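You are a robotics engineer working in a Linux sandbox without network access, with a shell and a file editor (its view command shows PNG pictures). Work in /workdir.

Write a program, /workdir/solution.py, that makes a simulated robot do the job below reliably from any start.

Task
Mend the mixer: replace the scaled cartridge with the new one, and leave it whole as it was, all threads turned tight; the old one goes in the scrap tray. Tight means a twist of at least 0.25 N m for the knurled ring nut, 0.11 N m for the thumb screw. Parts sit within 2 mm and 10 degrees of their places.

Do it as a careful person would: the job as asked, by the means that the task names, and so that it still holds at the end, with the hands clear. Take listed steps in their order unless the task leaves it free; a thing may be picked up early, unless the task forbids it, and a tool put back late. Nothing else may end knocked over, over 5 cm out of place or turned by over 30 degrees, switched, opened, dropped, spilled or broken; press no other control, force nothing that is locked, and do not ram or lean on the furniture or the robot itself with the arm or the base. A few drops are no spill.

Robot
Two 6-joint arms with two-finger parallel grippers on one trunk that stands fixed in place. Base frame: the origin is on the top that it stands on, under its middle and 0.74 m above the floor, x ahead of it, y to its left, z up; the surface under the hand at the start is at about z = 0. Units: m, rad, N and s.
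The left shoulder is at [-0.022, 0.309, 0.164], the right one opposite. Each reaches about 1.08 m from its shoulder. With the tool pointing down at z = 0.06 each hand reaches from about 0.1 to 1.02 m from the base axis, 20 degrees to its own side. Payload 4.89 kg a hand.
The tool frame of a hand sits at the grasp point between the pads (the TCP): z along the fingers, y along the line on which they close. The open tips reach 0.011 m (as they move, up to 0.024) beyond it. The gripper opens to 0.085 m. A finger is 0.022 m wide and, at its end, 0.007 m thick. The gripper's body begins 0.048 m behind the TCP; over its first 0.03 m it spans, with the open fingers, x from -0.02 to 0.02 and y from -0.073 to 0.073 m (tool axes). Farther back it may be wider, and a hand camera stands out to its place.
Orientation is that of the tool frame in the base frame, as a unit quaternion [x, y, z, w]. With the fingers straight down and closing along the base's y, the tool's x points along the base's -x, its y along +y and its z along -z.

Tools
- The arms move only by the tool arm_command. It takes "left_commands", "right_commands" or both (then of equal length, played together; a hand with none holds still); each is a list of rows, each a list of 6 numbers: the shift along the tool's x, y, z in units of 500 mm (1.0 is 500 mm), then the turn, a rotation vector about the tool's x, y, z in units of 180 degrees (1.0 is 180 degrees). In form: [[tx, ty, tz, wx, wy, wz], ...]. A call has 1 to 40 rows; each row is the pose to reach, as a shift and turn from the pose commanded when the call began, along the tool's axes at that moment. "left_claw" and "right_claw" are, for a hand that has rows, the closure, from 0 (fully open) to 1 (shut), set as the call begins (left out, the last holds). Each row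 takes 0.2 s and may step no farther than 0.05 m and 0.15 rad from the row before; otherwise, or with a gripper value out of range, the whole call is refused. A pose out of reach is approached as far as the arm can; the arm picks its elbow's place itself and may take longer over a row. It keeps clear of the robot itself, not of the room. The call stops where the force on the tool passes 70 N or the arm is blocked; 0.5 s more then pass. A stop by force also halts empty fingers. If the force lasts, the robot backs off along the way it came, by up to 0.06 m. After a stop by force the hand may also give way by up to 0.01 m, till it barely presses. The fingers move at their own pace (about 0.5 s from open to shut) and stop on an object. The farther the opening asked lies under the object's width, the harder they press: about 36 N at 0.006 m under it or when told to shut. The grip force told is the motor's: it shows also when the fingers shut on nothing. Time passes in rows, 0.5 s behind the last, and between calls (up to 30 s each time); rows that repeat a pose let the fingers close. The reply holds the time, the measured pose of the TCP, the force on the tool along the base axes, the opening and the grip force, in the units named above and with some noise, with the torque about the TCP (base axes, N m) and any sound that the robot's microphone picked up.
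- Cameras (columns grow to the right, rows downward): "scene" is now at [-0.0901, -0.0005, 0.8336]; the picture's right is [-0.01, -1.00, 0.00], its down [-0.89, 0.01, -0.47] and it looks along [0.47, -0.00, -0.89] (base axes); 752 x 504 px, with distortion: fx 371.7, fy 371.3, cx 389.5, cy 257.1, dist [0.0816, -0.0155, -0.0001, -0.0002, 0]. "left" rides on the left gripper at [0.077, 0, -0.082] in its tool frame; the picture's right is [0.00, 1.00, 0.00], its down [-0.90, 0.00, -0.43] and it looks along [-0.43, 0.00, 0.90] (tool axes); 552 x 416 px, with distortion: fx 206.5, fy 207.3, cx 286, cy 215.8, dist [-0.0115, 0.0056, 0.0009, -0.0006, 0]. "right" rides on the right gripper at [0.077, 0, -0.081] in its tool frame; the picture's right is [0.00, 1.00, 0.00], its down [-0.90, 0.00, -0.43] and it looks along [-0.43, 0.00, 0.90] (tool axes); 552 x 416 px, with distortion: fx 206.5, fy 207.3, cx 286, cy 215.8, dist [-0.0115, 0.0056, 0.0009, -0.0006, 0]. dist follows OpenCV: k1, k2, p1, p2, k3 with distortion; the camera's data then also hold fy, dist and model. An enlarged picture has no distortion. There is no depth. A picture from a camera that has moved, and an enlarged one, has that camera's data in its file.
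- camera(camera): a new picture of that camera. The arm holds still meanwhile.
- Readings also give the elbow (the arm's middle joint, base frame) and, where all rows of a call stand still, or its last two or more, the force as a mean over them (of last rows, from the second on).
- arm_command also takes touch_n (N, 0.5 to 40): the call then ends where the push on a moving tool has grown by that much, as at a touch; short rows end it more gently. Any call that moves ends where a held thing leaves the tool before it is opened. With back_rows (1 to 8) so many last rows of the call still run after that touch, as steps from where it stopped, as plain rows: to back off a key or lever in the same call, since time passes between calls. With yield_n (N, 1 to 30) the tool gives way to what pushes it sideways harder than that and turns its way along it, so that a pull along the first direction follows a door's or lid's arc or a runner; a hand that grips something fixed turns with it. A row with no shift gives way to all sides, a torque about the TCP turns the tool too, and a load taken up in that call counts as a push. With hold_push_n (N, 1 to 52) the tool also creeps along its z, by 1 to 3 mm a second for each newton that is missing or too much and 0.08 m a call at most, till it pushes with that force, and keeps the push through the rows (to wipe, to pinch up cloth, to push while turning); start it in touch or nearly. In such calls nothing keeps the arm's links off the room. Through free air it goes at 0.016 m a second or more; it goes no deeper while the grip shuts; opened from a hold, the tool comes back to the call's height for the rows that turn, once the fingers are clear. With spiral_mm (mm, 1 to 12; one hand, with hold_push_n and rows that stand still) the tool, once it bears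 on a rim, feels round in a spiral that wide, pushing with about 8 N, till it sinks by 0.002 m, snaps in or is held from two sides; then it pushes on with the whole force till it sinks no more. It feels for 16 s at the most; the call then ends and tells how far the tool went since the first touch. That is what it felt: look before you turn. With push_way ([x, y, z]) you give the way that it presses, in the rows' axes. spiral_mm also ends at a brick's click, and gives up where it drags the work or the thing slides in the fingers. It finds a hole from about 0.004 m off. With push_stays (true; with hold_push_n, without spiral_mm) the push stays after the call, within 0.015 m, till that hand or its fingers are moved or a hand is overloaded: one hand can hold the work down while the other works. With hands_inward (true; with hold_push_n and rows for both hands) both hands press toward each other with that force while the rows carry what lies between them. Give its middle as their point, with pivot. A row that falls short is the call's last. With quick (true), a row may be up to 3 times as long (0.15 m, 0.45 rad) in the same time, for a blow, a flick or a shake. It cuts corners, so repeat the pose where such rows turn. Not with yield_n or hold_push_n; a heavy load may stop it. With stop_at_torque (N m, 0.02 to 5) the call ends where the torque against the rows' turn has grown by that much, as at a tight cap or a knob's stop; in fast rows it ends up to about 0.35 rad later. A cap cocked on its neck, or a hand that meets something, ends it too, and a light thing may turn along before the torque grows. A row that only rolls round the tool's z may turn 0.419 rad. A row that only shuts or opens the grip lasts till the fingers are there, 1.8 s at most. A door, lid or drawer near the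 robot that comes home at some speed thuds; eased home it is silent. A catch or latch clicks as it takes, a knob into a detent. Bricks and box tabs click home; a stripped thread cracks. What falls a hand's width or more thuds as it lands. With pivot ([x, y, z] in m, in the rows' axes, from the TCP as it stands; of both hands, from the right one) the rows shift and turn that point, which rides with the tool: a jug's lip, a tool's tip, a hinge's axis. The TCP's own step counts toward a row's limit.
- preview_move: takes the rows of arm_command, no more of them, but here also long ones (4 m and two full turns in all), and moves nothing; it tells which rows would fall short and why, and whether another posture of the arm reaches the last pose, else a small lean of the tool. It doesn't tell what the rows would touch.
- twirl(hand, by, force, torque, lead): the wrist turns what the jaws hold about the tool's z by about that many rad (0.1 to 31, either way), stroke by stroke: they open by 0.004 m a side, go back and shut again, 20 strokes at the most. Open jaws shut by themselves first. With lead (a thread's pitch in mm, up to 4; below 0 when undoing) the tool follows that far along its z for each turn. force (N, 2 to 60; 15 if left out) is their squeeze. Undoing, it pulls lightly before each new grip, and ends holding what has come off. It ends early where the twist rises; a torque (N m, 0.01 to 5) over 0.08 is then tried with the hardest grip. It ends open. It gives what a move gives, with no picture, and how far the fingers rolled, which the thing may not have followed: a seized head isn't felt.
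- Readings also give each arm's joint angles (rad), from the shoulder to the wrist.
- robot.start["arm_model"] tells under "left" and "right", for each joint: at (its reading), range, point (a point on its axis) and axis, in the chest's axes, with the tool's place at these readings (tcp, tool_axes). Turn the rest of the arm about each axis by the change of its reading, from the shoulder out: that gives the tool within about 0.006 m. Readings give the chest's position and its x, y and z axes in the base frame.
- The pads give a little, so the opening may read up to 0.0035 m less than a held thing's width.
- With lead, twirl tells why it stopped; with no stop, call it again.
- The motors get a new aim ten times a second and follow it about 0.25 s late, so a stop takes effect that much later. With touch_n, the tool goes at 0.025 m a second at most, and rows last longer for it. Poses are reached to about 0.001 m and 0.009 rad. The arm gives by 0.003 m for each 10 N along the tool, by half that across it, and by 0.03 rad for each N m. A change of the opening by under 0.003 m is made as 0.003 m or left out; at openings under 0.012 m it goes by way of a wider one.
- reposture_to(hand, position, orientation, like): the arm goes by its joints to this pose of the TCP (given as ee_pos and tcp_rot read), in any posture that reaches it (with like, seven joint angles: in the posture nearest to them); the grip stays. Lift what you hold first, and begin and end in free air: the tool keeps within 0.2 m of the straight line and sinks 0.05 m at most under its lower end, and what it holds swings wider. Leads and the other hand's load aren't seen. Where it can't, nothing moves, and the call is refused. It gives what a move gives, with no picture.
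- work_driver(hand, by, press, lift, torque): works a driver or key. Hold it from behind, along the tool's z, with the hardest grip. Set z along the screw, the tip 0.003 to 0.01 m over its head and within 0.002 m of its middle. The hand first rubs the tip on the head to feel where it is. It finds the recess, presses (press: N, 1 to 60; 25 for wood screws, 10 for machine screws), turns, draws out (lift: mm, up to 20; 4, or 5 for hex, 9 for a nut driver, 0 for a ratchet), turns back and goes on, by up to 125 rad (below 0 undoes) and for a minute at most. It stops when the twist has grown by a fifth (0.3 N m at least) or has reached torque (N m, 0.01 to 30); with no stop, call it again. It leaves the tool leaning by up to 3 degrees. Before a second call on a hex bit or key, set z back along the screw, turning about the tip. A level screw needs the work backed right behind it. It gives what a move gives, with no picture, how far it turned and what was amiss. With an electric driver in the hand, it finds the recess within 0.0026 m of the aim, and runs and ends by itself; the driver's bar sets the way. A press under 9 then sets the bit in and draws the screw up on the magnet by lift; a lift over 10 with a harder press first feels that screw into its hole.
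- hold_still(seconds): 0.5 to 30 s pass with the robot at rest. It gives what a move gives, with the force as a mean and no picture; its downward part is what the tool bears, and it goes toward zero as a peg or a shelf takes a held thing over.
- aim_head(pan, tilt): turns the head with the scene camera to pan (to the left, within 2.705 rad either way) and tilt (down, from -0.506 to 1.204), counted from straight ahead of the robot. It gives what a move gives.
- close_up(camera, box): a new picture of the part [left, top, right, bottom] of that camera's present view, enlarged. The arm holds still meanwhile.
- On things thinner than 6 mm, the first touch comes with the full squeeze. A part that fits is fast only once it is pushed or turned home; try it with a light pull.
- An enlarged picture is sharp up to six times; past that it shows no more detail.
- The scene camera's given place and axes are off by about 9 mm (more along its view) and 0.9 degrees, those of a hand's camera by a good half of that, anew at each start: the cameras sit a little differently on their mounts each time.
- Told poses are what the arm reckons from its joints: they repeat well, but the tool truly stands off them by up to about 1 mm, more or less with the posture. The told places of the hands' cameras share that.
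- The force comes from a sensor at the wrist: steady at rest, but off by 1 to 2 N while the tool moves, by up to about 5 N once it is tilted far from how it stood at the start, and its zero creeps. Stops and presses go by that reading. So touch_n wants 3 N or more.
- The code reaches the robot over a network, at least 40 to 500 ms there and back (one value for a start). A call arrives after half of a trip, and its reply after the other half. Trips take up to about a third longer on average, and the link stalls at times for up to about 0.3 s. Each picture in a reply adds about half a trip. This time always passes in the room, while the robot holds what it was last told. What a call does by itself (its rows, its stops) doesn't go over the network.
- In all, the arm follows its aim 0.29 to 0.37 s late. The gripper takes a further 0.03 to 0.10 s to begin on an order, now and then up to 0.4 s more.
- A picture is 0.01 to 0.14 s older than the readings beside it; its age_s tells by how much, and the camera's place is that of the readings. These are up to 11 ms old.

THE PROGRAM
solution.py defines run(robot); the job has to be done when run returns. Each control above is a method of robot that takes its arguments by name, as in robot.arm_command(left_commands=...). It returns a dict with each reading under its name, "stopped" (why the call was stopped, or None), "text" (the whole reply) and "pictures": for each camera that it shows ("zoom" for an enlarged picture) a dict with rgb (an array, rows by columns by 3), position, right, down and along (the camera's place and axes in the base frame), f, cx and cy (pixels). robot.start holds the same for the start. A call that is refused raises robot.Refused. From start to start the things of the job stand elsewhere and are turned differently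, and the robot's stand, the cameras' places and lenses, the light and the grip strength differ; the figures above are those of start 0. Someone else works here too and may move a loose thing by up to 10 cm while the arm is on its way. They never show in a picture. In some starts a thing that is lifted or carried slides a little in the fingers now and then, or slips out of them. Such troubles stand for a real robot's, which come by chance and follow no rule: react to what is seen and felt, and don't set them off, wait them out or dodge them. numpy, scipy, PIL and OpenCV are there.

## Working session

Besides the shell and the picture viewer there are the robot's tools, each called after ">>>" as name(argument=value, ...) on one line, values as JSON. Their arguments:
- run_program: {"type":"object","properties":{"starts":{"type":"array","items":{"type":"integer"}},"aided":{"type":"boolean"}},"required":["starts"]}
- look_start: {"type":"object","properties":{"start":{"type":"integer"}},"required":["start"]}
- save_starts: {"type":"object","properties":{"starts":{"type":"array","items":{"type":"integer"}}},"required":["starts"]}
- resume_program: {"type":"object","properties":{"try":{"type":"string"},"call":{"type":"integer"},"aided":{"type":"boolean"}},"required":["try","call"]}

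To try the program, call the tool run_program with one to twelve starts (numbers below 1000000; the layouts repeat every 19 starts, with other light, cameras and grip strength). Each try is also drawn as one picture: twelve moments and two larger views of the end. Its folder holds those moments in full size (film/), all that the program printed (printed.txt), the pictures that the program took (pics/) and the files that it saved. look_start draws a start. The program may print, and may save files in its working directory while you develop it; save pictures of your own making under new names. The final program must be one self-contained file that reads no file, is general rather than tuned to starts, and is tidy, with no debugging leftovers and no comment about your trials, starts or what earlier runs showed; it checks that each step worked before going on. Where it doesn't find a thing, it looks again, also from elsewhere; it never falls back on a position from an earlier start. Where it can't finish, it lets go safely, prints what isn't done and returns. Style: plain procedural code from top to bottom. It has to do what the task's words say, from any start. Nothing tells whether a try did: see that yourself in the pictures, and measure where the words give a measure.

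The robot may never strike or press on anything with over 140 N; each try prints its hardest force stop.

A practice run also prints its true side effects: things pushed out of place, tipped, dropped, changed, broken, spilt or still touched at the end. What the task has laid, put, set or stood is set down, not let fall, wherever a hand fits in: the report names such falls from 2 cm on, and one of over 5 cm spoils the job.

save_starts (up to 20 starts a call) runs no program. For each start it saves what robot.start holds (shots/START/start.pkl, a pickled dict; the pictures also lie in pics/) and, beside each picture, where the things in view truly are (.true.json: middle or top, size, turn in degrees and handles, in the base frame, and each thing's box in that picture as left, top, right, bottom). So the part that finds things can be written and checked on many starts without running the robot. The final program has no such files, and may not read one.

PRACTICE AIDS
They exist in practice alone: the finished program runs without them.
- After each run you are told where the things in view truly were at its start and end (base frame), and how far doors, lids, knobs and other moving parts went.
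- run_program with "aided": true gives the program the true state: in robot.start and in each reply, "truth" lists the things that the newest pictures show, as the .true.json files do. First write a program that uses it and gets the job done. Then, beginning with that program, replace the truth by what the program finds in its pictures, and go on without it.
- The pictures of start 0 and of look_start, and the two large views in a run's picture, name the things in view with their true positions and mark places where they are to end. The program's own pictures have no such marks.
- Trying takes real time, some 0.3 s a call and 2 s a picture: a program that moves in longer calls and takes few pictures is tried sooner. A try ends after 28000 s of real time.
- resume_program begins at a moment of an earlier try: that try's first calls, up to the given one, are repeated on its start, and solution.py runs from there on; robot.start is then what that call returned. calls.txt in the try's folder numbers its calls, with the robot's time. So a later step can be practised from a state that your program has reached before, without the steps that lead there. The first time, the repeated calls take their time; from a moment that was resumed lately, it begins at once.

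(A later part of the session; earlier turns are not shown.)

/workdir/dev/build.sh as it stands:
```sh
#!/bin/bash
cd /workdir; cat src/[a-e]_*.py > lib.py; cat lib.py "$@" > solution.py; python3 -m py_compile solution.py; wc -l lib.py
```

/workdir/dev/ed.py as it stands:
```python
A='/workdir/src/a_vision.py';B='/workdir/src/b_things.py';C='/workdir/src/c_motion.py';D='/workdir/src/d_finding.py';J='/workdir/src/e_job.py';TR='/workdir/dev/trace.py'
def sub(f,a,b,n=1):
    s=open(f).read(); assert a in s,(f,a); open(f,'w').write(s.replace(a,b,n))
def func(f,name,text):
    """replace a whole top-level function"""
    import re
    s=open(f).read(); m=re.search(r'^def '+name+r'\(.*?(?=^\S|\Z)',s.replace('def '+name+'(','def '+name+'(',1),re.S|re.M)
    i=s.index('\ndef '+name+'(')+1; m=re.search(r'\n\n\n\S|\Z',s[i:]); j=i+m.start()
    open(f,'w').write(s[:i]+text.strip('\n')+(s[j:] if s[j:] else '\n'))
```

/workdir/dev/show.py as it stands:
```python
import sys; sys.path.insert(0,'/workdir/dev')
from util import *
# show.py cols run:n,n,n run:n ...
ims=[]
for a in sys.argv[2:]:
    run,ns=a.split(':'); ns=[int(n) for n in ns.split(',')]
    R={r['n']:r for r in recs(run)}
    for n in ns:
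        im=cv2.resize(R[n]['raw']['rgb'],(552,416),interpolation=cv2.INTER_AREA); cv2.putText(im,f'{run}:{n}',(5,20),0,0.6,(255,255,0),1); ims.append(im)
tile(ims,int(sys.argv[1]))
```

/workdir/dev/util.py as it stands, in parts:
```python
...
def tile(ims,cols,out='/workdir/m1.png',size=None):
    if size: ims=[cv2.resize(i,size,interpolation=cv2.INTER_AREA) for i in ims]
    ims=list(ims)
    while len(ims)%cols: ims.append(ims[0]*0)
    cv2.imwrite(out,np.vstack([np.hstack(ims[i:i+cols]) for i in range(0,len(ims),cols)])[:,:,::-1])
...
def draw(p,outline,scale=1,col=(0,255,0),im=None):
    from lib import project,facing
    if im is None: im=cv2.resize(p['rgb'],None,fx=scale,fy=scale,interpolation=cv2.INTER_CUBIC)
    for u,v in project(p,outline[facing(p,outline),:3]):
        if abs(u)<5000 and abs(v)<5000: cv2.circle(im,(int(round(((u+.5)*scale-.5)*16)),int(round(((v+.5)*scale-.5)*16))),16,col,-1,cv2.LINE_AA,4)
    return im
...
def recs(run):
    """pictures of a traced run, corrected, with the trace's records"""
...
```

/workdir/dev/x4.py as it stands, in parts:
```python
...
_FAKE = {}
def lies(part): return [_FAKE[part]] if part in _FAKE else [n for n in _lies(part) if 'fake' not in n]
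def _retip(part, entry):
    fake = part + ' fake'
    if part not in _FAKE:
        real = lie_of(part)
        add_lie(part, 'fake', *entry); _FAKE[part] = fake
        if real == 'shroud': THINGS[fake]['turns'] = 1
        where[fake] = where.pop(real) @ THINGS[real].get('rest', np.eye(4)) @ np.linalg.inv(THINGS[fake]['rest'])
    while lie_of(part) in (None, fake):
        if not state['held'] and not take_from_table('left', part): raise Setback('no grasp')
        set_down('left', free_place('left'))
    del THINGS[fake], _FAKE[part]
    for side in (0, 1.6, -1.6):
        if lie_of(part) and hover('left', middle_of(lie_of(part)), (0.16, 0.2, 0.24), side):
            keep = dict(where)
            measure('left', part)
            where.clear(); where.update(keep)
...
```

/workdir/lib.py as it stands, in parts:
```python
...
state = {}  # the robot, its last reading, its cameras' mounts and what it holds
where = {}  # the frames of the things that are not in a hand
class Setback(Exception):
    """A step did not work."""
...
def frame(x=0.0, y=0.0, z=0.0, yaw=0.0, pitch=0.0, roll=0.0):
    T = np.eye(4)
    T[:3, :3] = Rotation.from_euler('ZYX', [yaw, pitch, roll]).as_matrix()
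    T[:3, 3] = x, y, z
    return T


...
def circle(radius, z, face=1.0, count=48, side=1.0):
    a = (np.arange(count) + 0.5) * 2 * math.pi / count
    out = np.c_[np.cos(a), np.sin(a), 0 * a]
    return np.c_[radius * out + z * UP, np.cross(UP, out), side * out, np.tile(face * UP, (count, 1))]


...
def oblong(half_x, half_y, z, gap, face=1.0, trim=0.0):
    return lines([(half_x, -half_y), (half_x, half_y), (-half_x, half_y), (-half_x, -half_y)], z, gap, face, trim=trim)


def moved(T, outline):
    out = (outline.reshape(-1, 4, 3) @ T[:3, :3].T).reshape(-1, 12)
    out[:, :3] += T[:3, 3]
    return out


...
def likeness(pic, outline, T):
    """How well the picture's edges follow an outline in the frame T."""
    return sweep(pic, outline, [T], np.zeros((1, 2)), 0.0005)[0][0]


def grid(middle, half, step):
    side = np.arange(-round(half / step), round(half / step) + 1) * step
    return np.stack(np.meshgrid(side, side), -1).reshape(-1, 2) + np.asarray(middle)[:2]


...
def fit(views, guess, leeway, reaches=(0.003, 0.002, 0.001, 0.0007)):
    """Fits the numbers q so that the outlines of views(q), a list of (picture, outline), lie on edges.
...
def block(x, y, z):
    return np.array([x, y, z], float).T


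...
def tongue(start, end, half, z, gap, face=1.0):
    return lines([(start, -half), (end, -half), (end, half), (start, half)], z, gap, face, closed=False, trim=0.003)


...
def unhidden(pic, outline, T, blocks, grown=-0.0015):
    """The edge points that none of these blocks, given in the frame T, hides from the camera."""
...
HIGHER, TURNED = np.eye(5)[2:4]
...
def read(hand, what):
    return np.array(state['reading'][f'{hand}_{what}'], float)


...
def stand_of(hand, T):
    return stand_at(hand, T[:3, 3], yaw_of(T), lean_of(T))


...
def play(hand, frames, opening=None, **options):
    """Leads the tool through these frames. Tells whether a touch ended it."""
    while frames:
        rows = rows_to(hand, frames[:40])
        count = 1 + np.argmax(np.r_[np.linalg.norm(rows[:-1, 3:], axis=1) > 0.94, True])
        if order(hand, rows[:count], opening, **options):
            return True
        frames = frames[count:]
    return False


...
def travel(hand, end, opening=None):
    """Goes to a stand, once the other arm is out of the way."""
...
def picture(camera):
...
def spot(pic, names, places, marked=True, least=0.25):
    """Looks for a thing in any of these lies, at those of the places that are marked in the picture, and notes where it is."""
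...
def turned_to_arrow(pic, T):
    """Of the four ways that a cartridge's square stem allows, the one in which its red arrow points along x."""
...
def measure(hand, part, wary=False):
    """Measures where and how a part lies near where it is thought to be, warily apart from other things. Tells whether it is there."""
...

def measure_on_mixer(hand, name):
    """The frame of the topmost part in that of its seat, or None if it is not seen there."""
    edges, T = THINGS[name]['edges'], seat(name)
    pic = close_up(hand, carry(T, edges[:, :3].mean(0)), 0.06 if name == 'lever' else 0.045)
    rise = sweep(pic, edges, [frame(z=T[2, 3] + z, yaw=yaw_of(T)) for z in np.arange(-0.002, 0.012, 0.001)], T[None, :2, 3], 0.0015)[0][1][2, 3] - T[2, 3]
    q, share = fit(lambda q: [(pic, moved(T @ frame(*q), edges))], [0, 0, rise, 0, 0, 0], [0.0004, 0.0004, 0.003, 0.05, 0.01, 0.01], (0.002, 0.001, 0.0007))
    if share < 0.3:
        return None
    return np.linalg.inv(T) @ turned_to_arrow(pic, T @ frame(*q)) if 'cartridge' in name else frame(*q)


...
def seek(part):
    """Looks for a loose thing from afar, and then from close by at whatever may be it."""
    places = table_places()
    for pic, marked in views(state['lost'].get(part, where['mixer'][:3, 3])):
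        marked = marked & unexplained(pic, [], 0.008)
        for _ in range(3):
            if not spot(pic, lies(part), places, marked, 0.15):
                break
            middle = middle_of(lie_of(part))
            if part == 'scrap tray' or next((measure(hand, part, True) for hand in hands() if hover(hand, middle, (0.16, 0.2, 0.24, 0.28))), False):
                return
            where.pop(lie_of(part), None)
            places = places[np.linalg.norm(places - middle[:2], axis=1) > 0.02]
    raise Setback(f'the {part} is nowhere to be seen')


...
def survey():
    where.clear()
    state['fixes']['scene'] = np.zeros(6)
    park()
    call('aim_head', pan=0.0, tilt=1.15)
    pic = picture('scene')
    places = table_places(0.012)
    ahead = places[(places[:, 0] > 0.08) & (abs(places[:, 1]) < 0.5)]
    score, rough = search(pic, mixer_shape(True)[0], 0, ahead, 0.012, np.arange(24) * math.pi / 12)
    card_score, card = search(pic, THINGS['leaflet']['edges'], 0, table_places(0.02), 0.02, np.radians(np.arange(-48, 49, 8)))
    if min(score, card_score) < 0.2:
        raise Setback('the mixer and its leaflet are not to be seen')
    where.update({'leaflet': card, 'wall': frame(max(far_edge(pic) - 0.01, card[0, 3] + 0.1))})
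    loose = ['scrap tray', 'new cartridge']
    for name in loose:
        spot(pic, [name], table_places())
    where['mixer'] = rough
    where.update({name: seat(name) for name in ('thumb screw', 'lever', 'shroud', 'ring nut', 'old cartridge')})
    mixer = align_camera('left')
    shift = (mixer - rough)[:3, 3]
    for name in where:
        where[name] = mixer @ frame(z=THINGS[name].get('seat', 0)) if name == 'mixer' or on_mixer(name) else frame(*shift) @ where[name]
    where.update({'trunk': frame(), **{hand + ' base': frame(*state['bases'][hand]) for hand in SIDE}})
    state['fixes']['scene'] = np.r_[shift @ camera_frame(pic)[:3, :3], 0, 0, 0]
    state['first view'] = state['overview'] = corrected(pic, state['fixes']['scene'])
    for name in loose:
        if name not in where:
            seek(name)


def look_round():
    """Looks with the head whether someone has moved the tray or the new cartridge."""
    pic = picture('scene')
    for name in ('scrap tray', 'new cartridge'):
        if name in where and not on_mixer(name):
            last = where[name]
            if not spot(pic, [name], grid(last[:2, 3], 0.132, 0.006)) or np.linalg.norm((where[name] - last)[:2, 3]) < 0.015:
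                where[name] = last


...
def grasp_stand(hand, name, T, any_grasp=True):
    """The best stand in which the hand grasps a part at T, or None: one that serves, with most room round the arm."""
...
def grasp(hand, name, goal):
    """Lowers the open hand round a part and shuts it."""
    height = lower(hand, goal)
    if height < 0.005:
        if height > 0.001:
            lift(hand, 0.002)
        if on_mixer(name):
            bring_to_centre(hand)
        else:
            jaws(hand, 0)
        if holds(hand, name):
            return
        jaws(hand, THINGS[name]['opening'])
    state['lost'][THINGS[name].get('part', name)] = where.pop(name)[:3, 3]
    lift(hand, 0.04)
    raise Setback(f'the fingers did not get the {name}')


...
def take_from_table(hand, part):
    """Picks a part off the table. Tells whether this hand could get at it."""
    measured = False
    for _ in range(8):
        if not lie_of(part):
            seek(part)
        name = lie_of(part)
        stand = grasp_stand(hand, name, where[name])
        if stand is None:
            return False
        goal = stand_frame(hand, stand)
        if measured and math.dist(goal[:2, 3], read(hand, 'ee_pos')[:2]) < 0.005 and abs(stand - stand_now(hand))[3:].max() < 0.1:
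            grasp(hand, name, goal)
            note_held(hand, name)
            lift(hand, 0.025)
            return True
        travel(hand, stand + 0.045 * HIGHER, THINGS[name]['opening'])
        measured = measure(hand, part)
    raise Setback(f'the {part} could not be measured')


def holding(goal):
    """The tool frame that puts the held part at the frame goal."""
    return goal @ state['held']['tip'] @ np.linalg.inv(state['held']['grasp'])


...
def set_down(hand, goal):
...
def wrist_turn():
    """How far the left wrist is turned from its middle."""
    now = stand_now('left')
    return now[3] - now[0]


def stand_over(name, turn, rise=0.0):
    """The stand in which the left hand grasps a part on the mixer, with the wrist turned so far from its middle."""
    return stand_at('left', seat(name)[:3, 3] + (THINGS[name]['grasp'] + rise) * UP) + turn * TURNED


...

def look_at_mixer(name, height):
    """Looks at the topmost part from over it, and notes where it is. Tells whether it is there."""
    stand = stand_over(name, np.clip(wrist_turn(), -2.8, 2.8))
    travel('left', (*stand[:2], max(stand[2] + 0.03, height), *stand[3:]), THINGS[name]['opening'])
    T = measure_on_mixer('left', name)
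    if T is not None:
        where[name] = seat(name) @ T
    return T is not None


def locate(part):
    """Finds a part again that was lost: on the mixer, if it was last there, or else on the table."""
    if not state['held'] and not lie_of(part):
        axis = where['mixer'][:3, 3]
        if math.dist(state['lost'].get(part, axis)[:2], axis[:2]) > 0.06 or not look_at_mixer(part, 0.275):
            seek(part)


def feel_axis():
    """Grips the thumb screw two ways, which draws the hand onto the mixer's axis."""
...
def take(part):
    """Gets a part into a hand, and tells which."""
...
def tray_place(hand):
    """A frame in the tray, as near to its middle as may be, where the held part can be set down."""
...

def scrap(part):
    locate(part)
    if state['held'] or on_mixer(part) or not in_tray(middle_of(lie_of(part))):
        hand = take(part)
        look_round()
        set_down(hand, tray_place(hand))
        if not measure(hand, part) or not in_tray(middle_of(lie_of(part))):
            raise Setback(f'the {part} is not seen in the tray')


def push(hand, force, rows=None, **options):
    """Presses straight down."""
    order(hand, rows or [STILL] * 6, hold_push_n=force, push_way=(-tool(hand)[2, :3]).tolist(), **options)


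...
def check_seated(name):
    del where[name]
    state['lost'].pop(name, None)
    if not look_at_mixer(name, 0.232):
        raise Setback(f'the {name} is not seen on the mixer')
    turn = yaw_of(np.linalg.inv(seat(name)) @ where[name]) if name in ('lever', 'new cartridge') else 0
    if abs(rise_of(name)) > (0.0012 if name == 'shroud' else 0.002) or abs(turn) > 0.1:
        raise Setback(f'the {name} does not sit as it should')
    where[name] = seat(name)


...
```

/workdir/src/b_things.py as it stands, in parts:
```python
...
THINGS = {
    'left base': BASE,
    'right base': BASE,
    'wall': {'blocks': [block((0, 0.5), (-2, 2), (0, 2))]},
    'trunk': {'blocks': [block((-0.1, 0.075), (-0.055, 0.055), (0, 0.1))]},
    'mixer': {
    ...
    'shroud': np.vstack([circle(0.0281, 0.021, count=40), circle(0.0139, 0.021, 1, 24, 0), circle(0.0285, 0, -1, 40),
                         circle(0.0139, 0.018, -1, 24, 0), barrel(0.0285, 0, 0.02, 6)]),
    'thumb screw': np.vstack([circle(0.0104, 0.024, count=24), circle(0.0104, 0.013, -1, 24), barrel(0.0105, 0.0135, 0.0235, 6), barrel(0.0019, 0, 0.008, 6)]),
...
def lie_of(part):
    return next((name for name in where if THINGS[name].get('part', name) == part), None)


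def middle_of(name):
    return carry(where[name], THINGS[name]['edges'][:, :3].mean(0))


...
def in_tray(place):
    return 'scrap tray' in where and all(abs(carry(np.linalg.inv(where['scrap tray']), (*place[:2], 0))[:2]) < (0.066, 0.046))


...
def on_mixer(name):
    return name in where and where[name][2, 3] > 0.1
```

```bash
cd /workdir; cat > /tmp/p.py <<'EOF'
import sys; sys.path.insert(0,'/workdir/dev')
from ed import *
sub(D,'''def measure_on_mixer(hand, name):
    """The frame of the topmost part in that of its seat, or None if it is not seen there."""''','''def measure_on_mixer(hand, name):
    """The frame of the topmost part on the mixer, and its likeness there."""''')
sub(D,'''    q, share = fit(lambda q: [(pic, moved(T @ frame(*q), edges))], [0, 0, rise, 0, 0, 0], [0.0004, 0.0004, 0.003, 0.05, 0.01, 0.01], (0.002, 0.001, 0.0007))
    if share < 0.3:
        return None
    return np.linalg.inv(T) @ turned_to_arrow(pic, T @ frame(*q)) if 'cartridge' in name else frame(*q)
''','''    T = T @ frame(*fit(lambda q: [(pic, moved(T @ frame(*q), edges))], [0, 0, rise, 0, 0, 0], [0.0004, 0.0004, 0.003, 0.05, 0.01, 0.01], (0.002, 0.001, 0.0007))[0])
    return turned_to_arrow(pic, T) if 'cartridge' in name else T, likeness(pic, edges, T)
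''')
func(J,'look_at_mixer','''
def look_at_mixer(name, height, least=0.35):
    """Looks at the topmost part from over it, and notes where it is. Tells whether it is there."""
    stand = stand_over(name, np.clip(wrist_turn(), -2.8, 2.8))
    travel('left', (*stand[:2], max(stand[2] + 0.03, height), *stand[3:]), THINGS[name]['opening'])
    T, score = measure_on_mixer('left', name)
    if score > least:
        where[name] = T
    return score > least
''')
func(J,'locate','''
def locate(part):
    """Finds a part again that was lost: first on the mixer, if it was last there and the fingers have not missed it there, then on the table."""
    if not state['held'] and not lie_of(part):
        axis = where['mixer'][:3, 3]
        likely = math.dist(state['lost'].get(part, axis)[:2], axis[:2]) < 0.06 and part != state.pop('missed', None)
        if not (likely and look_at_mixer(part, 0.275) or seek(part) or look_at_mixer(part, 0.26)):
            raise Setback(f'the {part} is nowhere to be seen')
''')
sub(J,"    if not look_at_mixer(name, 0.232):","    if not look_at_mixer(name, 0.232, 0.2):")
sub(J,'''    state['lost'][THINGS[name].get('part', name)] = where.pop(name)[:3, 3]
''','''    state['missed'] = THINGS[name].get('part', name)
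    state['lost'][state['missed']] = where.pop(name)[:3, 3]
''')
sub(J,'''        if not lie_of(part):
            seek(part)
''','''        if not lie_of(part) and not seek(part):
            raise Setback(f'the {part} is nowhere to be seen')
''')
sub(D,'''"""Looks for a loose thing from afar, and then from close by at whatever may be it."""''','''"""Looks for a loose thing from afar, and then from close by at whatever may be it. Tells whether it was found."""''')
sub(D,'''False):
                return
''','''False):
                return True
''')
sub(D,'''    raise Setback(f'the {part} is nowhere to be seen')
''','''    return False
''')
sub(D,'''        if name not in where:
            seek(name)
''','''        if name not in where and not seek(name):
            raise Setback(f'the {name} is nowhere to be seen')
''')
func(J,'scrap','''
def scrap(part):
    """Sets a part down in the tray. One that has fallen into it is set down anew, if the hand can get at it."""
    locate(part)
    name = lie_of(part)
    if not name or not in_tray(middle_of(name)) or grasp_stand('left', name, where[name]) is not None:
        hand = take(part)
        look_round()
        travel(hand, stand_of(hand, holding(tray_place(hand))) + 0.08 * HIGHER)
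        follow(picture(hand), 'scrap tray', 0)
        set_down(hand, tray_place(hand))
        if not measure(hand, part) or not in_tray(middle_of(lie_of(part))):
            raise Setback(f'the {part} is not seen in the tray')
''')
func(D,'look_round','''
def follow(pic, name, doubt):
    """Notes where a thing is now, if a picture shows it farther from its place than the camera may be wrong."""
    last = where[name]
    if not spot(pic, [name], grid(last[:2, 3], 0.132, 0.006)) or np.linalg.norm((where[name] - last)[:2, 3]) < doubt:
        where[name] = last


def look_round():
    """Looks with the head whether someone has moved the tray or the new cartridge."""
    pic = picture('scene')
    for name in ('scrap tray', 'new cartridge'):
        if name in where and not on_mixer(name):
            follow(pic, name, 0.015)
''')
sub(B,"circle(0.0139, 0.018, -1, 24, 0), barrel","circle(0.0265, 0, -1, 48, 0), circle(0.0139, 0.017, -1, 24, 0), barrel")
EOF
python3 /tmp/p.py; python3 - <<'EOF'
s=open('/workdir/dev/x4.py').read()
s=s.replace("def lies(part): return [_FAKE[part]] if part in _FAKE else","def lies(part): return [_FAKE[part]] if part in _FAKE and part + ' fake' in where else")
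s=s.replace("    while lie_of(part) in (None, fake):\n","    while lie_of(part) in (None, fake):\n        locate(part)\n        if lie_of(part) not in (None, fake):\n            del _FAKE[part]; return\n")
open('/workdir/dev/x4.py','w').write(s)
EOF
dev/build.sh dev/trace.py dev/x4.py
```

```text
1393 lib.py
```

>>> run_program(starts=[109,110], aided=true)

```text
start 109: the program ran to its end; ended at 647 s after 242 calls; force stops 0; side effects: none; picture: runs/033_start109/film.png
truly, at the start (base frame, m): new cartridge middle [0.253, -0.202, 0.042], turned 160.0 degrees; mixer lever middle [0.245, -0.041, 0.188], turned -90.0 degrees; chrome shroud middle [0.245, -0.08, 0.161], turned -90.0 degrees; thumb screw middle [0.245, -0.08, 0.199], turned -90.0 degrees; scrap top [0.26, 0.21, 0.004], turned -90.0 degrees; leaflet middle [0.502, -0.066, 0.133], turned -99.0 degrees
truly, at the end (base frame, m): new cartridge middle [0.253, -0.202, 0.042], turned 160.0 degrees; mixer lever middle [0.535, 0.211, 0.026], turned -89.0 degrees; knurled ring nut middle [0.245, -0.08, 0.158], turned -90.0 degrees; chrome shroud middle [0.42, 0.26, 0.011], turned -17.0 degrees; thumb screw middle [0.527, 0.263, 0.012], turned 93.0 degrees; scaled cartridge middle [0.245, -0.08, 0.153], turned -90.0 degrees; scrap top [0.26, 0.21, 0.004], turned -90.0 degrees
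While trying to lever on side: the lever could not be measured.
While trying to lever back: neither hand can get at the lever.
While trying to lever back: neither hand can get at the lever.
While trying to lever back: neither hand can get at the lever.
While trying to lever back: neither hand can get at the lever.
Not done: lever back; shroud back.
calls 242 time 647.0

start 110: the program ran to its end; ended at 660 s after 322 calls; force stops 0; side effects: none; picture: runs/033_start110/film.png
truly, at the start (base frame, m): new cartridge middle [0.359, -0.043, 0.042], turned -169.0 degrees; mixer lever middle [0.295, -0.091, 0.188], turned -90.0 degrees; chrome shroud middle [0.295, -0.13, 0.161], turned -90.0 degrees; thumb screw middle [0.295, -0.13, 0.199], turned -90.0 degrees; scrap top [0.31, 0.16, 0.004], turned -90.0 degrees; leaflet middle [0.622, -0.111, 0.133], turned -106.0 degrees; scrap tray middle [0.31, 0.16, 0.016], turned -90.0 degrees
truly, at the end (base frame, m): new cartridge middle [0.359, -0.043, 0.042], turned -169.0 degrees; mixer lever middle [0.465, 0.279, 0.013], turned -96.0 degrees; knurled ring nut middle [0.295, -0.13, 0.158], turned -90.0 degrees; chrome shroud middle [0.62, 0.219, 0.011], turned 34.0 degrees; thumb screw middle [0.46, 0.24, 0.024], turned 71.0 degrees; scaled cartridge middle [0.295, -0.13, 0.153], turned -90.0 degrees; scrap top [0.31, 0.16, 0.004], turned -90.0 degrees
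While trying to lever on side: the lever could not be measured.
The mixer is mended.
calls 322 time 660.0
```

```bash
cd /workdir; cat > dev/m.sh <<'EOF'
#!/bin/bash
# compact view of the finding
awk -v p="$2" 'f||$0~p{f=1;print}' /workdir/runs/$1/trace.txt | grep -E "^STEP|DROP|SETBACK|close_up|camera|likeness|-> measure|^set_down|-> spot|-> free_place|-> take_from|heard|left the tool" | sed 's/  */ /g' | awk '/likeness/{printf " L%s", $3; next} /close_up|camera/{printf "\n%s", $0; next} /-> (measure|spot)/{printf " %s", $0; next} {printf "\n%s", $0}' | sed 's/close_up left//; s/-> measure_in_hand None/IH/; s/-> measure//' | cut -c1-${4:-220} | head -n ${3:-200}
EOF
chmod +x dev/m.sh; dev/m.sh 033_start109 'take_from_table left shroud'; echo; dev/m.sh 033_start110 'take_from_table left shroud'
```

```text
 #78  chrome shroud:[421 261 11]y-129t0 L0.7006   True shroud fake <[421.3 260.5 -0.1] yaw 1.3 tilt 0.0>
 -> take_from_table True 
 -> free_place <[420. 240. 0.] yaw -96.8 tilt 0.0> 
set_down left
 #86  chrome shroud:[420 237 74]y-7t90  IH <[ 5.2 -0.2 24.2] yaw -0.1 tilt 29.8> world <[418.8 226. 73.1] yaw 83.0 tilt 89.9>
 #93  chrome shroud:[421 238 29]y-7t90 L0.2085 L0.5866 L0.1062   True shroud on edge <[421.1 240.2 -0. ] yaw -97.1 tilt 0.0>
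 #96  chrome shroud:[421 238 29]y-7t90 L0.2096 L0.4203 L0.1471   True shroud on edge <[420.9 240.2 -0. ] yaw -97.2 tilt 0.0>
 #100  chrome shroud:[421 238 29]y-7t90 L0.1767 L0.5451 L0.1384   True shroud on edge <[421. 235.5 -0. ] yaw 82.6 tilt 0.0>
 #103  chrome shroud:[421 238 29]y-7t90 L0.4530   True shroud fake <[421.6 241.4 0.1] yaw 82.1 tilt 0.0>
 -> take_from_table True 
 -> free_place <[420. 260. 0.] yaw -93.8 tilt 0.0> 
set_down left
 #111  chrome shroud:[421 259 57]y-18t179  IH <[14.7 -0.4 38.4] yaw -0.0 tilt 29.6> world <[419.1 230.4 53.9] yaw 86.0 tilt 89.8>
 #118  chrome shroud:[420 260 11]y-17t180 L0.4514 L0.2255 L0.6142   True shroud upside down <[419.7 260.7 0. ] yaw -8.3 tilt 0.0>
 #121  chrome shroud:[420 260 11]y-17t180 L0.4820 L0.1965 L0.6860   True shroud upside down <[420. 260.4 -0. ] yaw 2.2 tilt 0.0>
 #125  chrome shroud:[420 260 11]y-17t180 L0.5194 L0.2412 L0.6838   True shroud upside down <[420.2 260.3 0. ] yaw 1.4 tilt 0.0>
 #128 camera scene chrome shroud:[420 260 11]y-17t180  -> spot True shroud upside down <[424. 264. 0.] yaw -0.0 tilt 0.0>
 #131  chrome shroud:[420 260 11]y-17t180 L0.4449 L0.1374 L0.6102   True shroud upside down <[419.9 260.6 0. ] yaw -9.4 tilt 0.0>
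 #134  mixer lever:[ 22 -188 13]y13t0 L0.4695   True lever fake <[ 3.8 -192.5 0.1] yaw 12.9 tilt 0.0>
 #137  mixer lever:[ 22 -188 13]y13t0 L0.5160   True lever fake <[ -4.4 -194.4 0.1] yaw 12.8 tilt 0.0>
 #140  mixer lever:[ 22 -188 13]y13t0 L0.4662   True lever fake <[ -3.7 -194.2 0.1] yaw 12.8 tilt 0.0>
 -> take_from_table True 
 -> free_place <[540. 240. 0.] yaw -95.4 tilt 0.0> 
set_down left
 #149  mixer lever:[539 236 114]y127t90  IH <[ 8.1 -0. 27.8] yaw 0.0 tilt 29.9> world <[538.8 223.6 140.6] yaw 84.6 tilt 89.8>
 #156  mixer lever:[539 237 66]y-95t90 L0.2667 L0.2589 L0.2125 L0.4412 L0.4373   True lever on its left <[541.8 277.9 0. ] yaw -94.3 tilt 0.0>
 #159  mixer lever:[539 237 66]y-95t90 L0.2246 L0.4158 L0.3365 L0.4524 L0.5909   True lever on its right <[596.5 229.5 0. ] yaw 176.3 tilt 0.0>
 #162  mixer lever:[539 237 66]y-95t90 L0.2643 L0.2923 L0.3714 L0.3677 L0.3479   True lever upside down <[492.3 230. 0. ] yaw -4.2 tilt 0.0>
 #165  mixer lever:[539 237 66]y-95t90 L0.3945   True lever fake <[539.9 234.1 -0. ] yaw 176.9 tilt 0.0>
 #168  mixer lever:[539 237 66]y84t89 L0.3968   True lever fake <[550.6 268.6 -0. ] yaw -1.0 tilt 0.0>
 #171  mixer lever:[539 237 66]y85t89 L0.4310   True lever fake <[557.6 258.8 -0. ] yaw -15.6 tilt 0.0>
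 #175  mixer lever:[539 246 66]y-93t98 L0.3212   False 
 #177 camera scene mixer lever:[539 237 66]y-95t90  -> spot True lever on its left <[600.8 282.5 0. ] yaw -177.0 tilt 0.0>
 #181  mixer lever:[539 237 66]y-95t90 L0.1755 L0.2796 L0.1625 L0.3104 L0.3087   False   -> spot True lever on end <[540.1 253.3 0. ] yaw 114.0 tilt 0.0>
 #184  mixer lever:[539 237 66]y-95t90 L0.1938 L0.3451 L0.1905 L0.3832 L0.4368   True lever on its right <[540. 243.8 0. ] yaw -136.9 tilt 0.0>
 #187  mixer lever:[535 211 26]y-89t168 L0.3534 L0.2067 L0.2948 L0.3236 L0.3093   True lever <[512.2 295.6 -0. ] yaw -73.9 tilt 0.0>
 #190  mixer lever:[535 211 26]y-89t168 L0.4137 L0.2716 L0.2309 L0.4170 L0.2981   True lever <[537.4 206.2 -0. ] yaw 90.2 tilt 0.0>
 #193  mixer lever:[535 211 26]y-89t168 L0.4172 L0.4198 L0.3007 L0.4376 L0.4035   True lever on its left <[569.4 190.1 0. ] yaw 92.8 tilt 0.0>
 #196  mixer lever:[535 211 26]y-89t168 L0.3291 L0.2933 L0.4233 L0.4419 L0.4587   True lever on its left <[574. 194.7 0. ] yaw 84.4 tilt 0.0>
 SETBACK in take_from_table the lever could not be measured
 #201  mixer lever:[535 211 26]y-89t168 L0.3318 L0.1591 L0.2618 L0.2947 L0.2185   False 
 #204  mixer lever:[535 211 26]y-89t168 L0.2937 L0.3141 L0.2638 L0.2860 L0.3928   True lever on its right <[552.2 230.1 0. ] yaw -77.3 tilt 0.0>
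 #207  mixer lever:[535 211 26]y-89t168 L0.3487 L0.1683 L0.2511 L0.2748 L0.2658   False 
 #209 camera scene mixer lever:[535 211 26]y-89t168  -> spot True lever on its left <[ -1.7 650.5 0. ] yaw 84.0 tilt 0.0>
 #215  mixer lever:[535 211 26]y-89t168 L0.2858 L0.6132 L0.2244 L0.4960 L0.5581   True lever on end <[ -6.7 700.6 0. ] yaw 142.0 tilt 0.0>
 #219  mixer lever:[535 211 26]y-89t168 L0.1602 L0.1729 L0.1499 L0.2642 L0.2521   False 
 #222 camera scene mixer lever:[535 211 26]y-89t168  -> spot True lever <[531.5 181.3 0. ] yaw 80.0 tilt 0.0>
 #226  mixer lever:[535 211 26]y-89t168 L0.4822 L0.2723 L0.5858 L0.4204 L0.2633   True lever upside down <[531.8 215.5 0. ] yaw -86.1 tilt 0.0>
 #229  mixer lever:[535 211 26]y-89t168 L0.3779 L0.3061 L0.2955 L0.2913 L0.3009   True lever <[533.7 159. 0. ] yaw 89.5 tilt 0.0>
 -> take_from_table False 
align_camera right
 #232 camera right 
 #234 close_up right 
 #236 close_up right 
 #238 close_up right 
 #240 close_up right 
 -> align_camera <[244.8 -80. 0. ] yaw 90.6 tilt 0.0> 
 -> take_from_table False 
 -> take_from_table False 
 -> take_from_table False 
 -> take_from_table False 
 -> take_from_table False 
 -> take_from_table False 
 -> take_from_table False 


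 #86  chrome shroud:[460 80 11]y-152t0 L0.6884   True shroud fake <[459.9 80.5 0. ] yaw -5.8 tilt 0.0>
 -> take_from_table True 
 -> free_place <[440. 40. 0.] yaw -120.5 tilt 0.0> 
set_down left
 #94  chrome shroud:[439 38 72]y-31t90  IH <[ 5.2 0.1 23.8] yaw -0.0 tilt 30.1> world <[433. 28.3 71.7] yaw 59.3 tilt 89.9>
 #101  chrome shroud:[423 48 29]y-30t90 L0.1783 L0.5729 L0.1786   True shroud on edge <[424.7 49.9 0. ] yaw -121.0 tilt 0.0>
 #104  chrome shroud:[423 48 29]y-30t90 L0.2017 L0.7187 L0.1693   True shroud on edge <[425.1 49.9 0. ] yaw -120.7 tilt 0.0>
 #107  chrome shroud:[423 48 29]y-30t90 L0.1857 L0.6295 L0.1722   True shroud on edge <[424.7 49.6 -0. ] yaw -120.3 tilt 0.0>
 #110  chrome shroud:[423 48 29]y-30t90 L0.6825   True shroud fake <[424.8 50. 0.1] yaw 59.1 tilt 0.0>
 #113  chrome shroud:[423 48 29]y-30t90 L0.7478   True shroud fake <[424.5 50. 0.1] yaw 59.2 tilt 0.0>
 -> take_from_table True 
 -> free_place <[460. 100. 0.] yaw 66.4 tilt 0.0> 
set_down left
 #125  chrome shroud:[459 97 74]y-23t90  IH <[14.9 0. 38.6] yaw -179.9 tilt 30.0> world <[459.9 99.9 45.2] yaw 66.1 tilt 0.1>
 #132  chrome shroud:[467 94 29]y-23t90 L0.5129   True shroud fake <[466.9 96. 0.2] yaw 68.4 tilt 0.0>
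 #135  chrome shroud:[467 94 29]y-23t90 L0.4813   True shroud fake <[468.5 97. 0. ] yaw 66.1 tilt 0.0>
 -> take_from_table True 
 -> free_place <[460. 120. 0.] yaw -111.1 tilt 0.0> 
set_down left
 #143  chrome shroud:[460 120 57]y-38t180  IH <[14.5 -0. 37.3] yaw 0.3 tilt 29.5> world <[448.8 93.5 53.1] yaw 68.9 tilt 89.6>
 #150  chrome shroud:[462 120 11]y-39t180 L0.5058 L0.2238 L0.6731   True shroud upside down <[461.9 120.8 0. ] yaw -11.5 tilt 0.0>
 #153  chrome shroud:[462 120 11]y-39t180 L0.5035 L0.2109 L0.6899   True shroud upside down <[461.8 120.9 -0. ] yaw 1.1 tilt 0.0>
 #156  chrome shroud:[462 120 11]y-39t180 L0.5359 L0.2442 L0.6754   True shroud upside down <[462. 120.1 -0. ] yaw 7.4 tilt 0.0>
 #159 camera scene chrome shroud:[462 120 11]y-39t180  -> spot True shroud upside down <[458. 120. 0.] yaw -0.0 tilt 0.0>
 #162  chrome shroud:[462 120 11]y-39t180 L0.4970 L0.1220 L0.6577   True shroud upside down <[462. 120.7 0. ] yaw -1.7 tilt 0.0>
 #165  mixer lever:[ 104 -156 13]y22t0 L0.5175   True lever fake <[ 79.2 -166.1 0. ] yaw 21.9 tilt 0.0>
 -> take_from_table True 
 -> free_place <[160. 80. 0.] yaw -141.3 tilt 0.0> 
set_down left
 #173  mixer lever:[157 77 114]y33t89  IH <[ 8.9 -0. 27.8] yaw 0.1 tilt 30.0> world <[147.3 69. 141.3] yaw 38.5 tilt 89.7>
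 #179  mixer lever:[157 78 66]y-141t90 L0.2437 L0.4558 L0.2592 L0.2921 L0.4977   True lever on its right <[199.2 33.1 -0. ] yaw 136.0 tilt 0.0>
 #182  mixer lever:[157 78 66]y-141t90 L0.3422 L0.5980 L0.2952 L0.4147 L0.4512   True lever on end <[160. 80.6 0. ] yaw -140.3 tilt 0.0>
 #186  mixer lever:[157 78 66]y-141t90 L0.3236 L0.2629 L0.3208 L0.3088 L0.4439   True lever on its right <[175.4 85.5 -0. ] yaw -163.6 tilt 0.0>
 #189  mixer lever:[157 78 66]y-141t90 L0.4671   True lever fake <[178.7 99.3 -0. ] yaw -47.5 tilt 0.0>
 #193  mixer lever:[156 77 66]y39t89 L0.4970   True lever fake <[181.2 75.6 -0. ] yaw -71.4 tilt 0.0>
 #196  mixer lever:[157 78 66]y-141t90 L0.4638   True lever fake <[147.2 45.9 0. ] yaw 98.0 tilt 0.0>
 #200  mixer lever:[157 78 66]y-141t90 L0.3723   True lever fake <[160.1 82.5 0. ] yaw -52.8 tilt 0.0>
 #203  mixer lever:[157 78 66]y-141t90 L0.4386   True lever fake <[177.3 100.1 0. ] yaw -49.7 tilt 0.0>
 #207  mixer lever:[157 78 65]y128t90 L0.5128   True lever fake <[182.2 79.1 -0. ] yaw -68.2 tilt 0.0>
 #211  mixer lever:[157 78 65]y-169t90 L0.4816   True lever fake <[173.2 69.8 -0. ] yaw -90.9 tilt 0.0>
 #214  mixer lever:[157 78 66]y-141t90 L0.5061   True lever fake <[157.1 46.8 0. ] yaw -104.8 tilt 0.0>
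 SETBACK in take_from_table the lever could not be measured
 #219  mixer lever:[157 78 66]y-141t90 L0.4580   True lever fake <[139.2 37.5 0. ] yaw -119.7 tilt 0.0>
 #222  mixer lever:[157 78 66]y-141t90 L0.2965   False 
 #224 camera scene mixer lever:[157 78 66]y-141t90  -> spot True lever on end <[172.6 81.6 0. ] yaw 120.0 tilt 0.0>
 #227  mixer lever:[157 78 66]y-141t90 L0.2575 L0.4801 L0.2812 L0.4438 L0.4339   True lever on end <[149.8 74.7 -0. ] yaw 26.6 tilt 0.0>
 #230  mixer lever:[157 78 66]y-141t90 L0.2270 L0.6001 L0.2712 L0.2374 L0.4045   True lever on end <[160. 81.1 0. ] yaw -143.2 tilt 0.0>
 #234  mixer lever:[157 78 66]y-141t90 L0.3202 L0.4885 L0.2708 L0.4087 L0.3931   True lever on end <[160.6 81. -0. ] yaw -145.5 tilt 0.0>
 -> take_from_table True 
 -> free_place <[ 140. -140. 0.] yaw -158.1 tilt 0.0> 
set_down left
 #242  mixer lever:[ 104 -156 57]y22t4  IH <[47.3 0.1 96.6] yaw 0.1 tilt 29.7> world <[ 163.8 -131. 60.7] yaw -158.0 tilt 89.6>
 #248  mixer lever:[ 103 -155 13]y21t0 L0.7323 L0.4529 L0.4412 L0.3619 L0.4450   True lever <[ 140.1 -141. -0. ] yaw -159.1 tilt 0.0>
 #252  mixer lever:[ 103 -155 13]y21t0 L0.8436 L0.3164 L0.4140 L0.3124 L0.3281   True lever <[ 140.4 -140.4 -0. ] yaw -159.2 tilt 0.0>
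 #255  mixer lever:[ 103 -155 13]y21t0 L0.6987 L0.2797 L0.3466 L0.2915 L0.2372   True lever <[ 140.4 -139.9 -0. ] yaw -157.8 tilt 0.0>
 #257 camera scene mixer lever:[ 103 -155 13]y21t0  -> spot True lever <[ 143.5 -137.6 0. ] yaw -154.0 tilt 0.0>
 #260  mixer lever:[ 103 -155 13]y21t0 L0.7722 L0.4738 L0.4365 L0.3526 L0.3419   True lever <[ 140. -141.1 -0. ] yaw -159.1 tilt 0.0>
 #263  mixer lever:[ 103 -155 13]y21t0 L0.7800 L0.2475 L0.3816 L0.3467 L0.3301   True lever <[ 140.3 -140.7 -0.1] yaw -159.3 tilt 0.0>
 -> take_from_table True 
 -> free_place <[460. 240. 0.] yaw 83.8 tilt 0.0> 
set_down left
 #271  mixer lever:[464 280 60]y-96t0  IH <[ 0.5 0.1 26. ] yaw 179.8 tilt 0.3> world <[459.5 241. 47.6] yaw 83.7 tilt 0.3>
 #277  chrome shroud:[462 120 11]y-39t180 L0.5100 L0.2299 L0.5721   True shroud upside down <[462.2 121. 0. ] yaw 0.3 tilt 0.0>
 -> take_from_table True 
 -> free_place <[360. 320. 0.] yaw 96.9 tilt 0.0> 
set_down left
 #289  chrome shroud:[360 322 73]y-173t90  IH <[ 6.5 0. 24.3] yaw -0.1 tilt 30.0> world <[360.9 311.4 74.2] yaw 97.0 tilt 89.9>
 #295  chrome shroud:[356 323 29]y-173t90 L0.1788 L0.5753 L0.1468   True shroud on edge <[356.5 320.1 0.1] yaw 96.0 tilt 0.0>
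 -> take_from_table True 
 -> free_place <[600. 220. 0.] yaw 83.1 tilt 0.0> 
set_down left
 #303  chrome shroud:[600 219 56]y-176t0  IH <[15.8 0.1 38.7] yaw 0.4 tilt 30.1> world <[596.4 190.3 58.9] yaw 83.0 tilt 90.0>
 #309  chrome shroud:[600 220 11]y-177t0 L0.7314 L0.2181 L0.3780   True shroud <[599.8 219.7 0. ] yaw -0.4 tilt 0.0>
 -> take_from_table True 
 -> free_place <[620. 220. 0.] yaw -150.3 tilt 0.0> 
set_down left
 #317  chrome shroud:[620 220 56]y33t0  IH <[ 0.1 0.1 24.8] yaw 53.8 tilt 0.3> world <[620.4 220.3 45.4] yaw -150.6 tilt 0.2>
```

```bash
cd /workdir; python3 dev/show.py 4 033_start109:149,156,159,162,165,187,190,226 033_start110:182,230,234,242
```

```text
(no output)
```

View /workdir/m1.png

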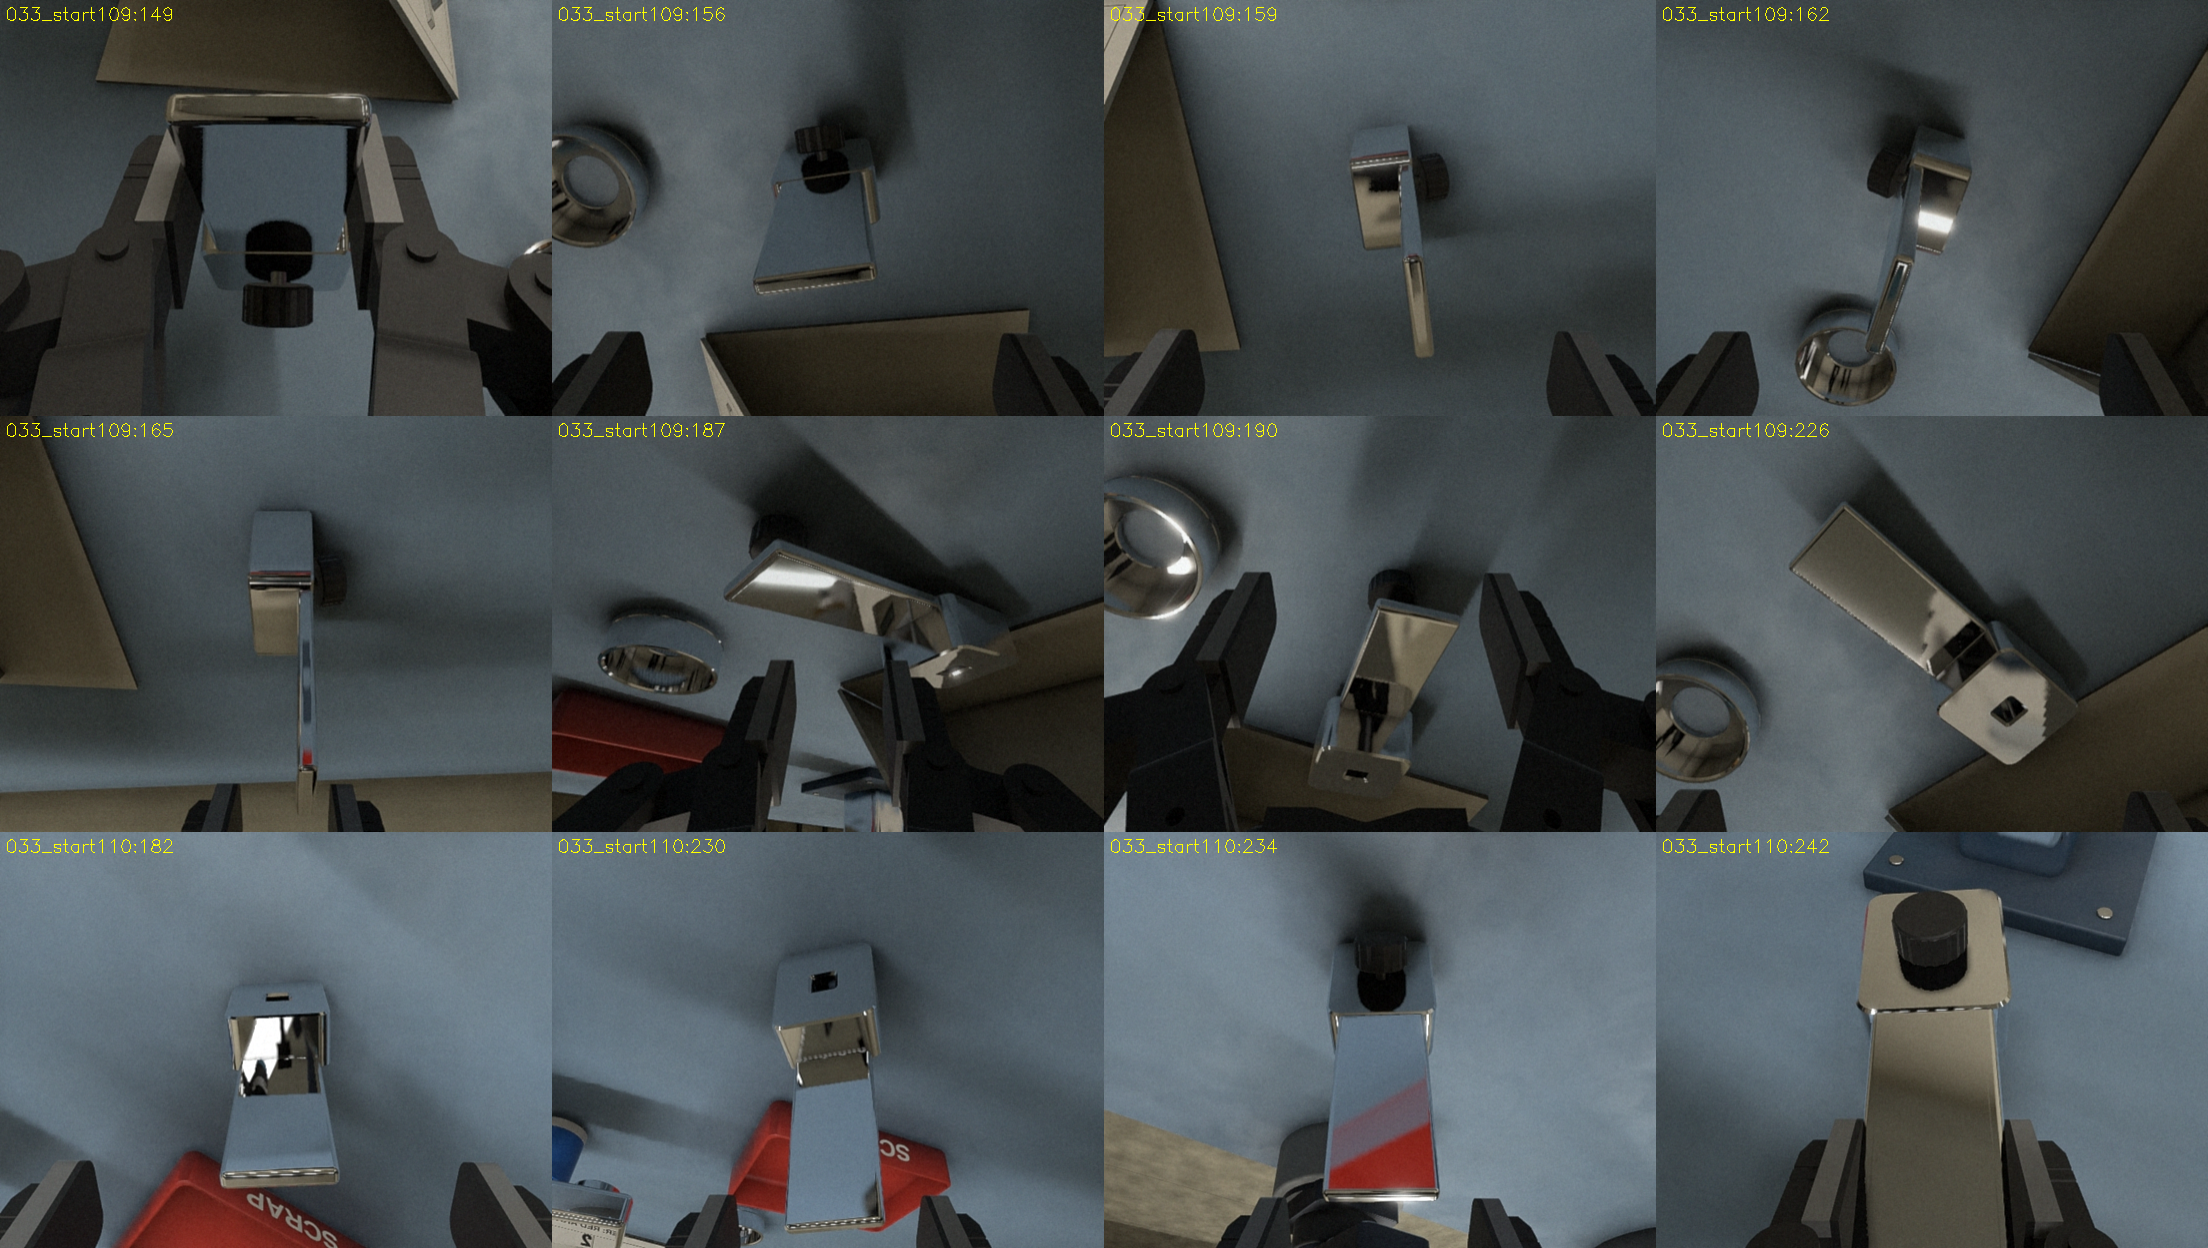

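```bash
cd /workdir; cat > dev/e24.py <<'EOF'
import sys,os; sys.path.insert(0,'/workdir/dev')
from util import *
from lib import *
np.set_printoptions(precision=4,suppress=True,linewidth=200)
def lev(q): return np.vstack([oblong(q[0],q[1],0.025,0.003,1,trim=0.006),oblong(q[0],q[1],0,0.003,-1,trim=0.006),tongue(0.03,q[2],q[3],q[4],0.004),tongue(0.03,q[2],q[3],q[5],0.004,-1)])
def lev(q,base=lev,g=[0.0256,0.0218,0.1055,0.016,0.0245,0.0195]):
    A=base(g); 
    # linear in the dimensions, with fixed counts
    return A+sum((base(np.array(g)+1e-6*np.eye(6)[k])-A)*(q[k]-g[k])/1e-6 for k in range(6))
ims=[]
for run,ns,c,yaw in (('033_start109',(156,159,162,165),(0.539,0.237),-95),('033_start110',(179,182,186,189,230,234),(0.157,0.078),-141)):
    R={r['n']:r for r in recs(run)}; P=[R[n]['pic'] for n in ns]
    blocks=[block((-0.0256,0.0256),(-0.0218,0.0218),(0,0.025)),block((0,0.105),(-0.016,0.016),(0.02,0.0245))]
    def T(q): return frame(q[6],q[7],0.0256,q[8])@frame(pitch=-math.pi/2)@frame(z=-0.0125)
    g=[0.0256,0.0218,0.1055,0.016,0.0245,0.0195,*c,math.radians(yaw)]
    S=[unhidden(p,moved(T(g),lev(g)),T(g),blocks,-0.0005) for p in P]
    q,sh=fit(lambda q:[(p,moved(T(q),lev(q)[s])) for p,s in zip(P,S)],g,[.0005,.001,.002,.001,.001,.001,.002,.002,.03],(0.002,0.0015,0.001,0.0007,0.0005)); print(q,sh)
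    ims+=[draw(p,moved(T(q),lev(q)[s]),1.5)[:620,150:680] for p,s in zip(P,S)]
tile(ims[:8],4)
EOF
python3 dev/e24.py
```

```text
[ 0.0256  0.0214  0.1049  0.0163  0.0246  0.0194  0.5393  0.2374 -1.6581] 0.7639756791424132
[ 0.0253  0.021   0.1046  0.0166  0.0239  0.0193  0.1572  0.0779 -2.4622] 0.7331681897066725
```

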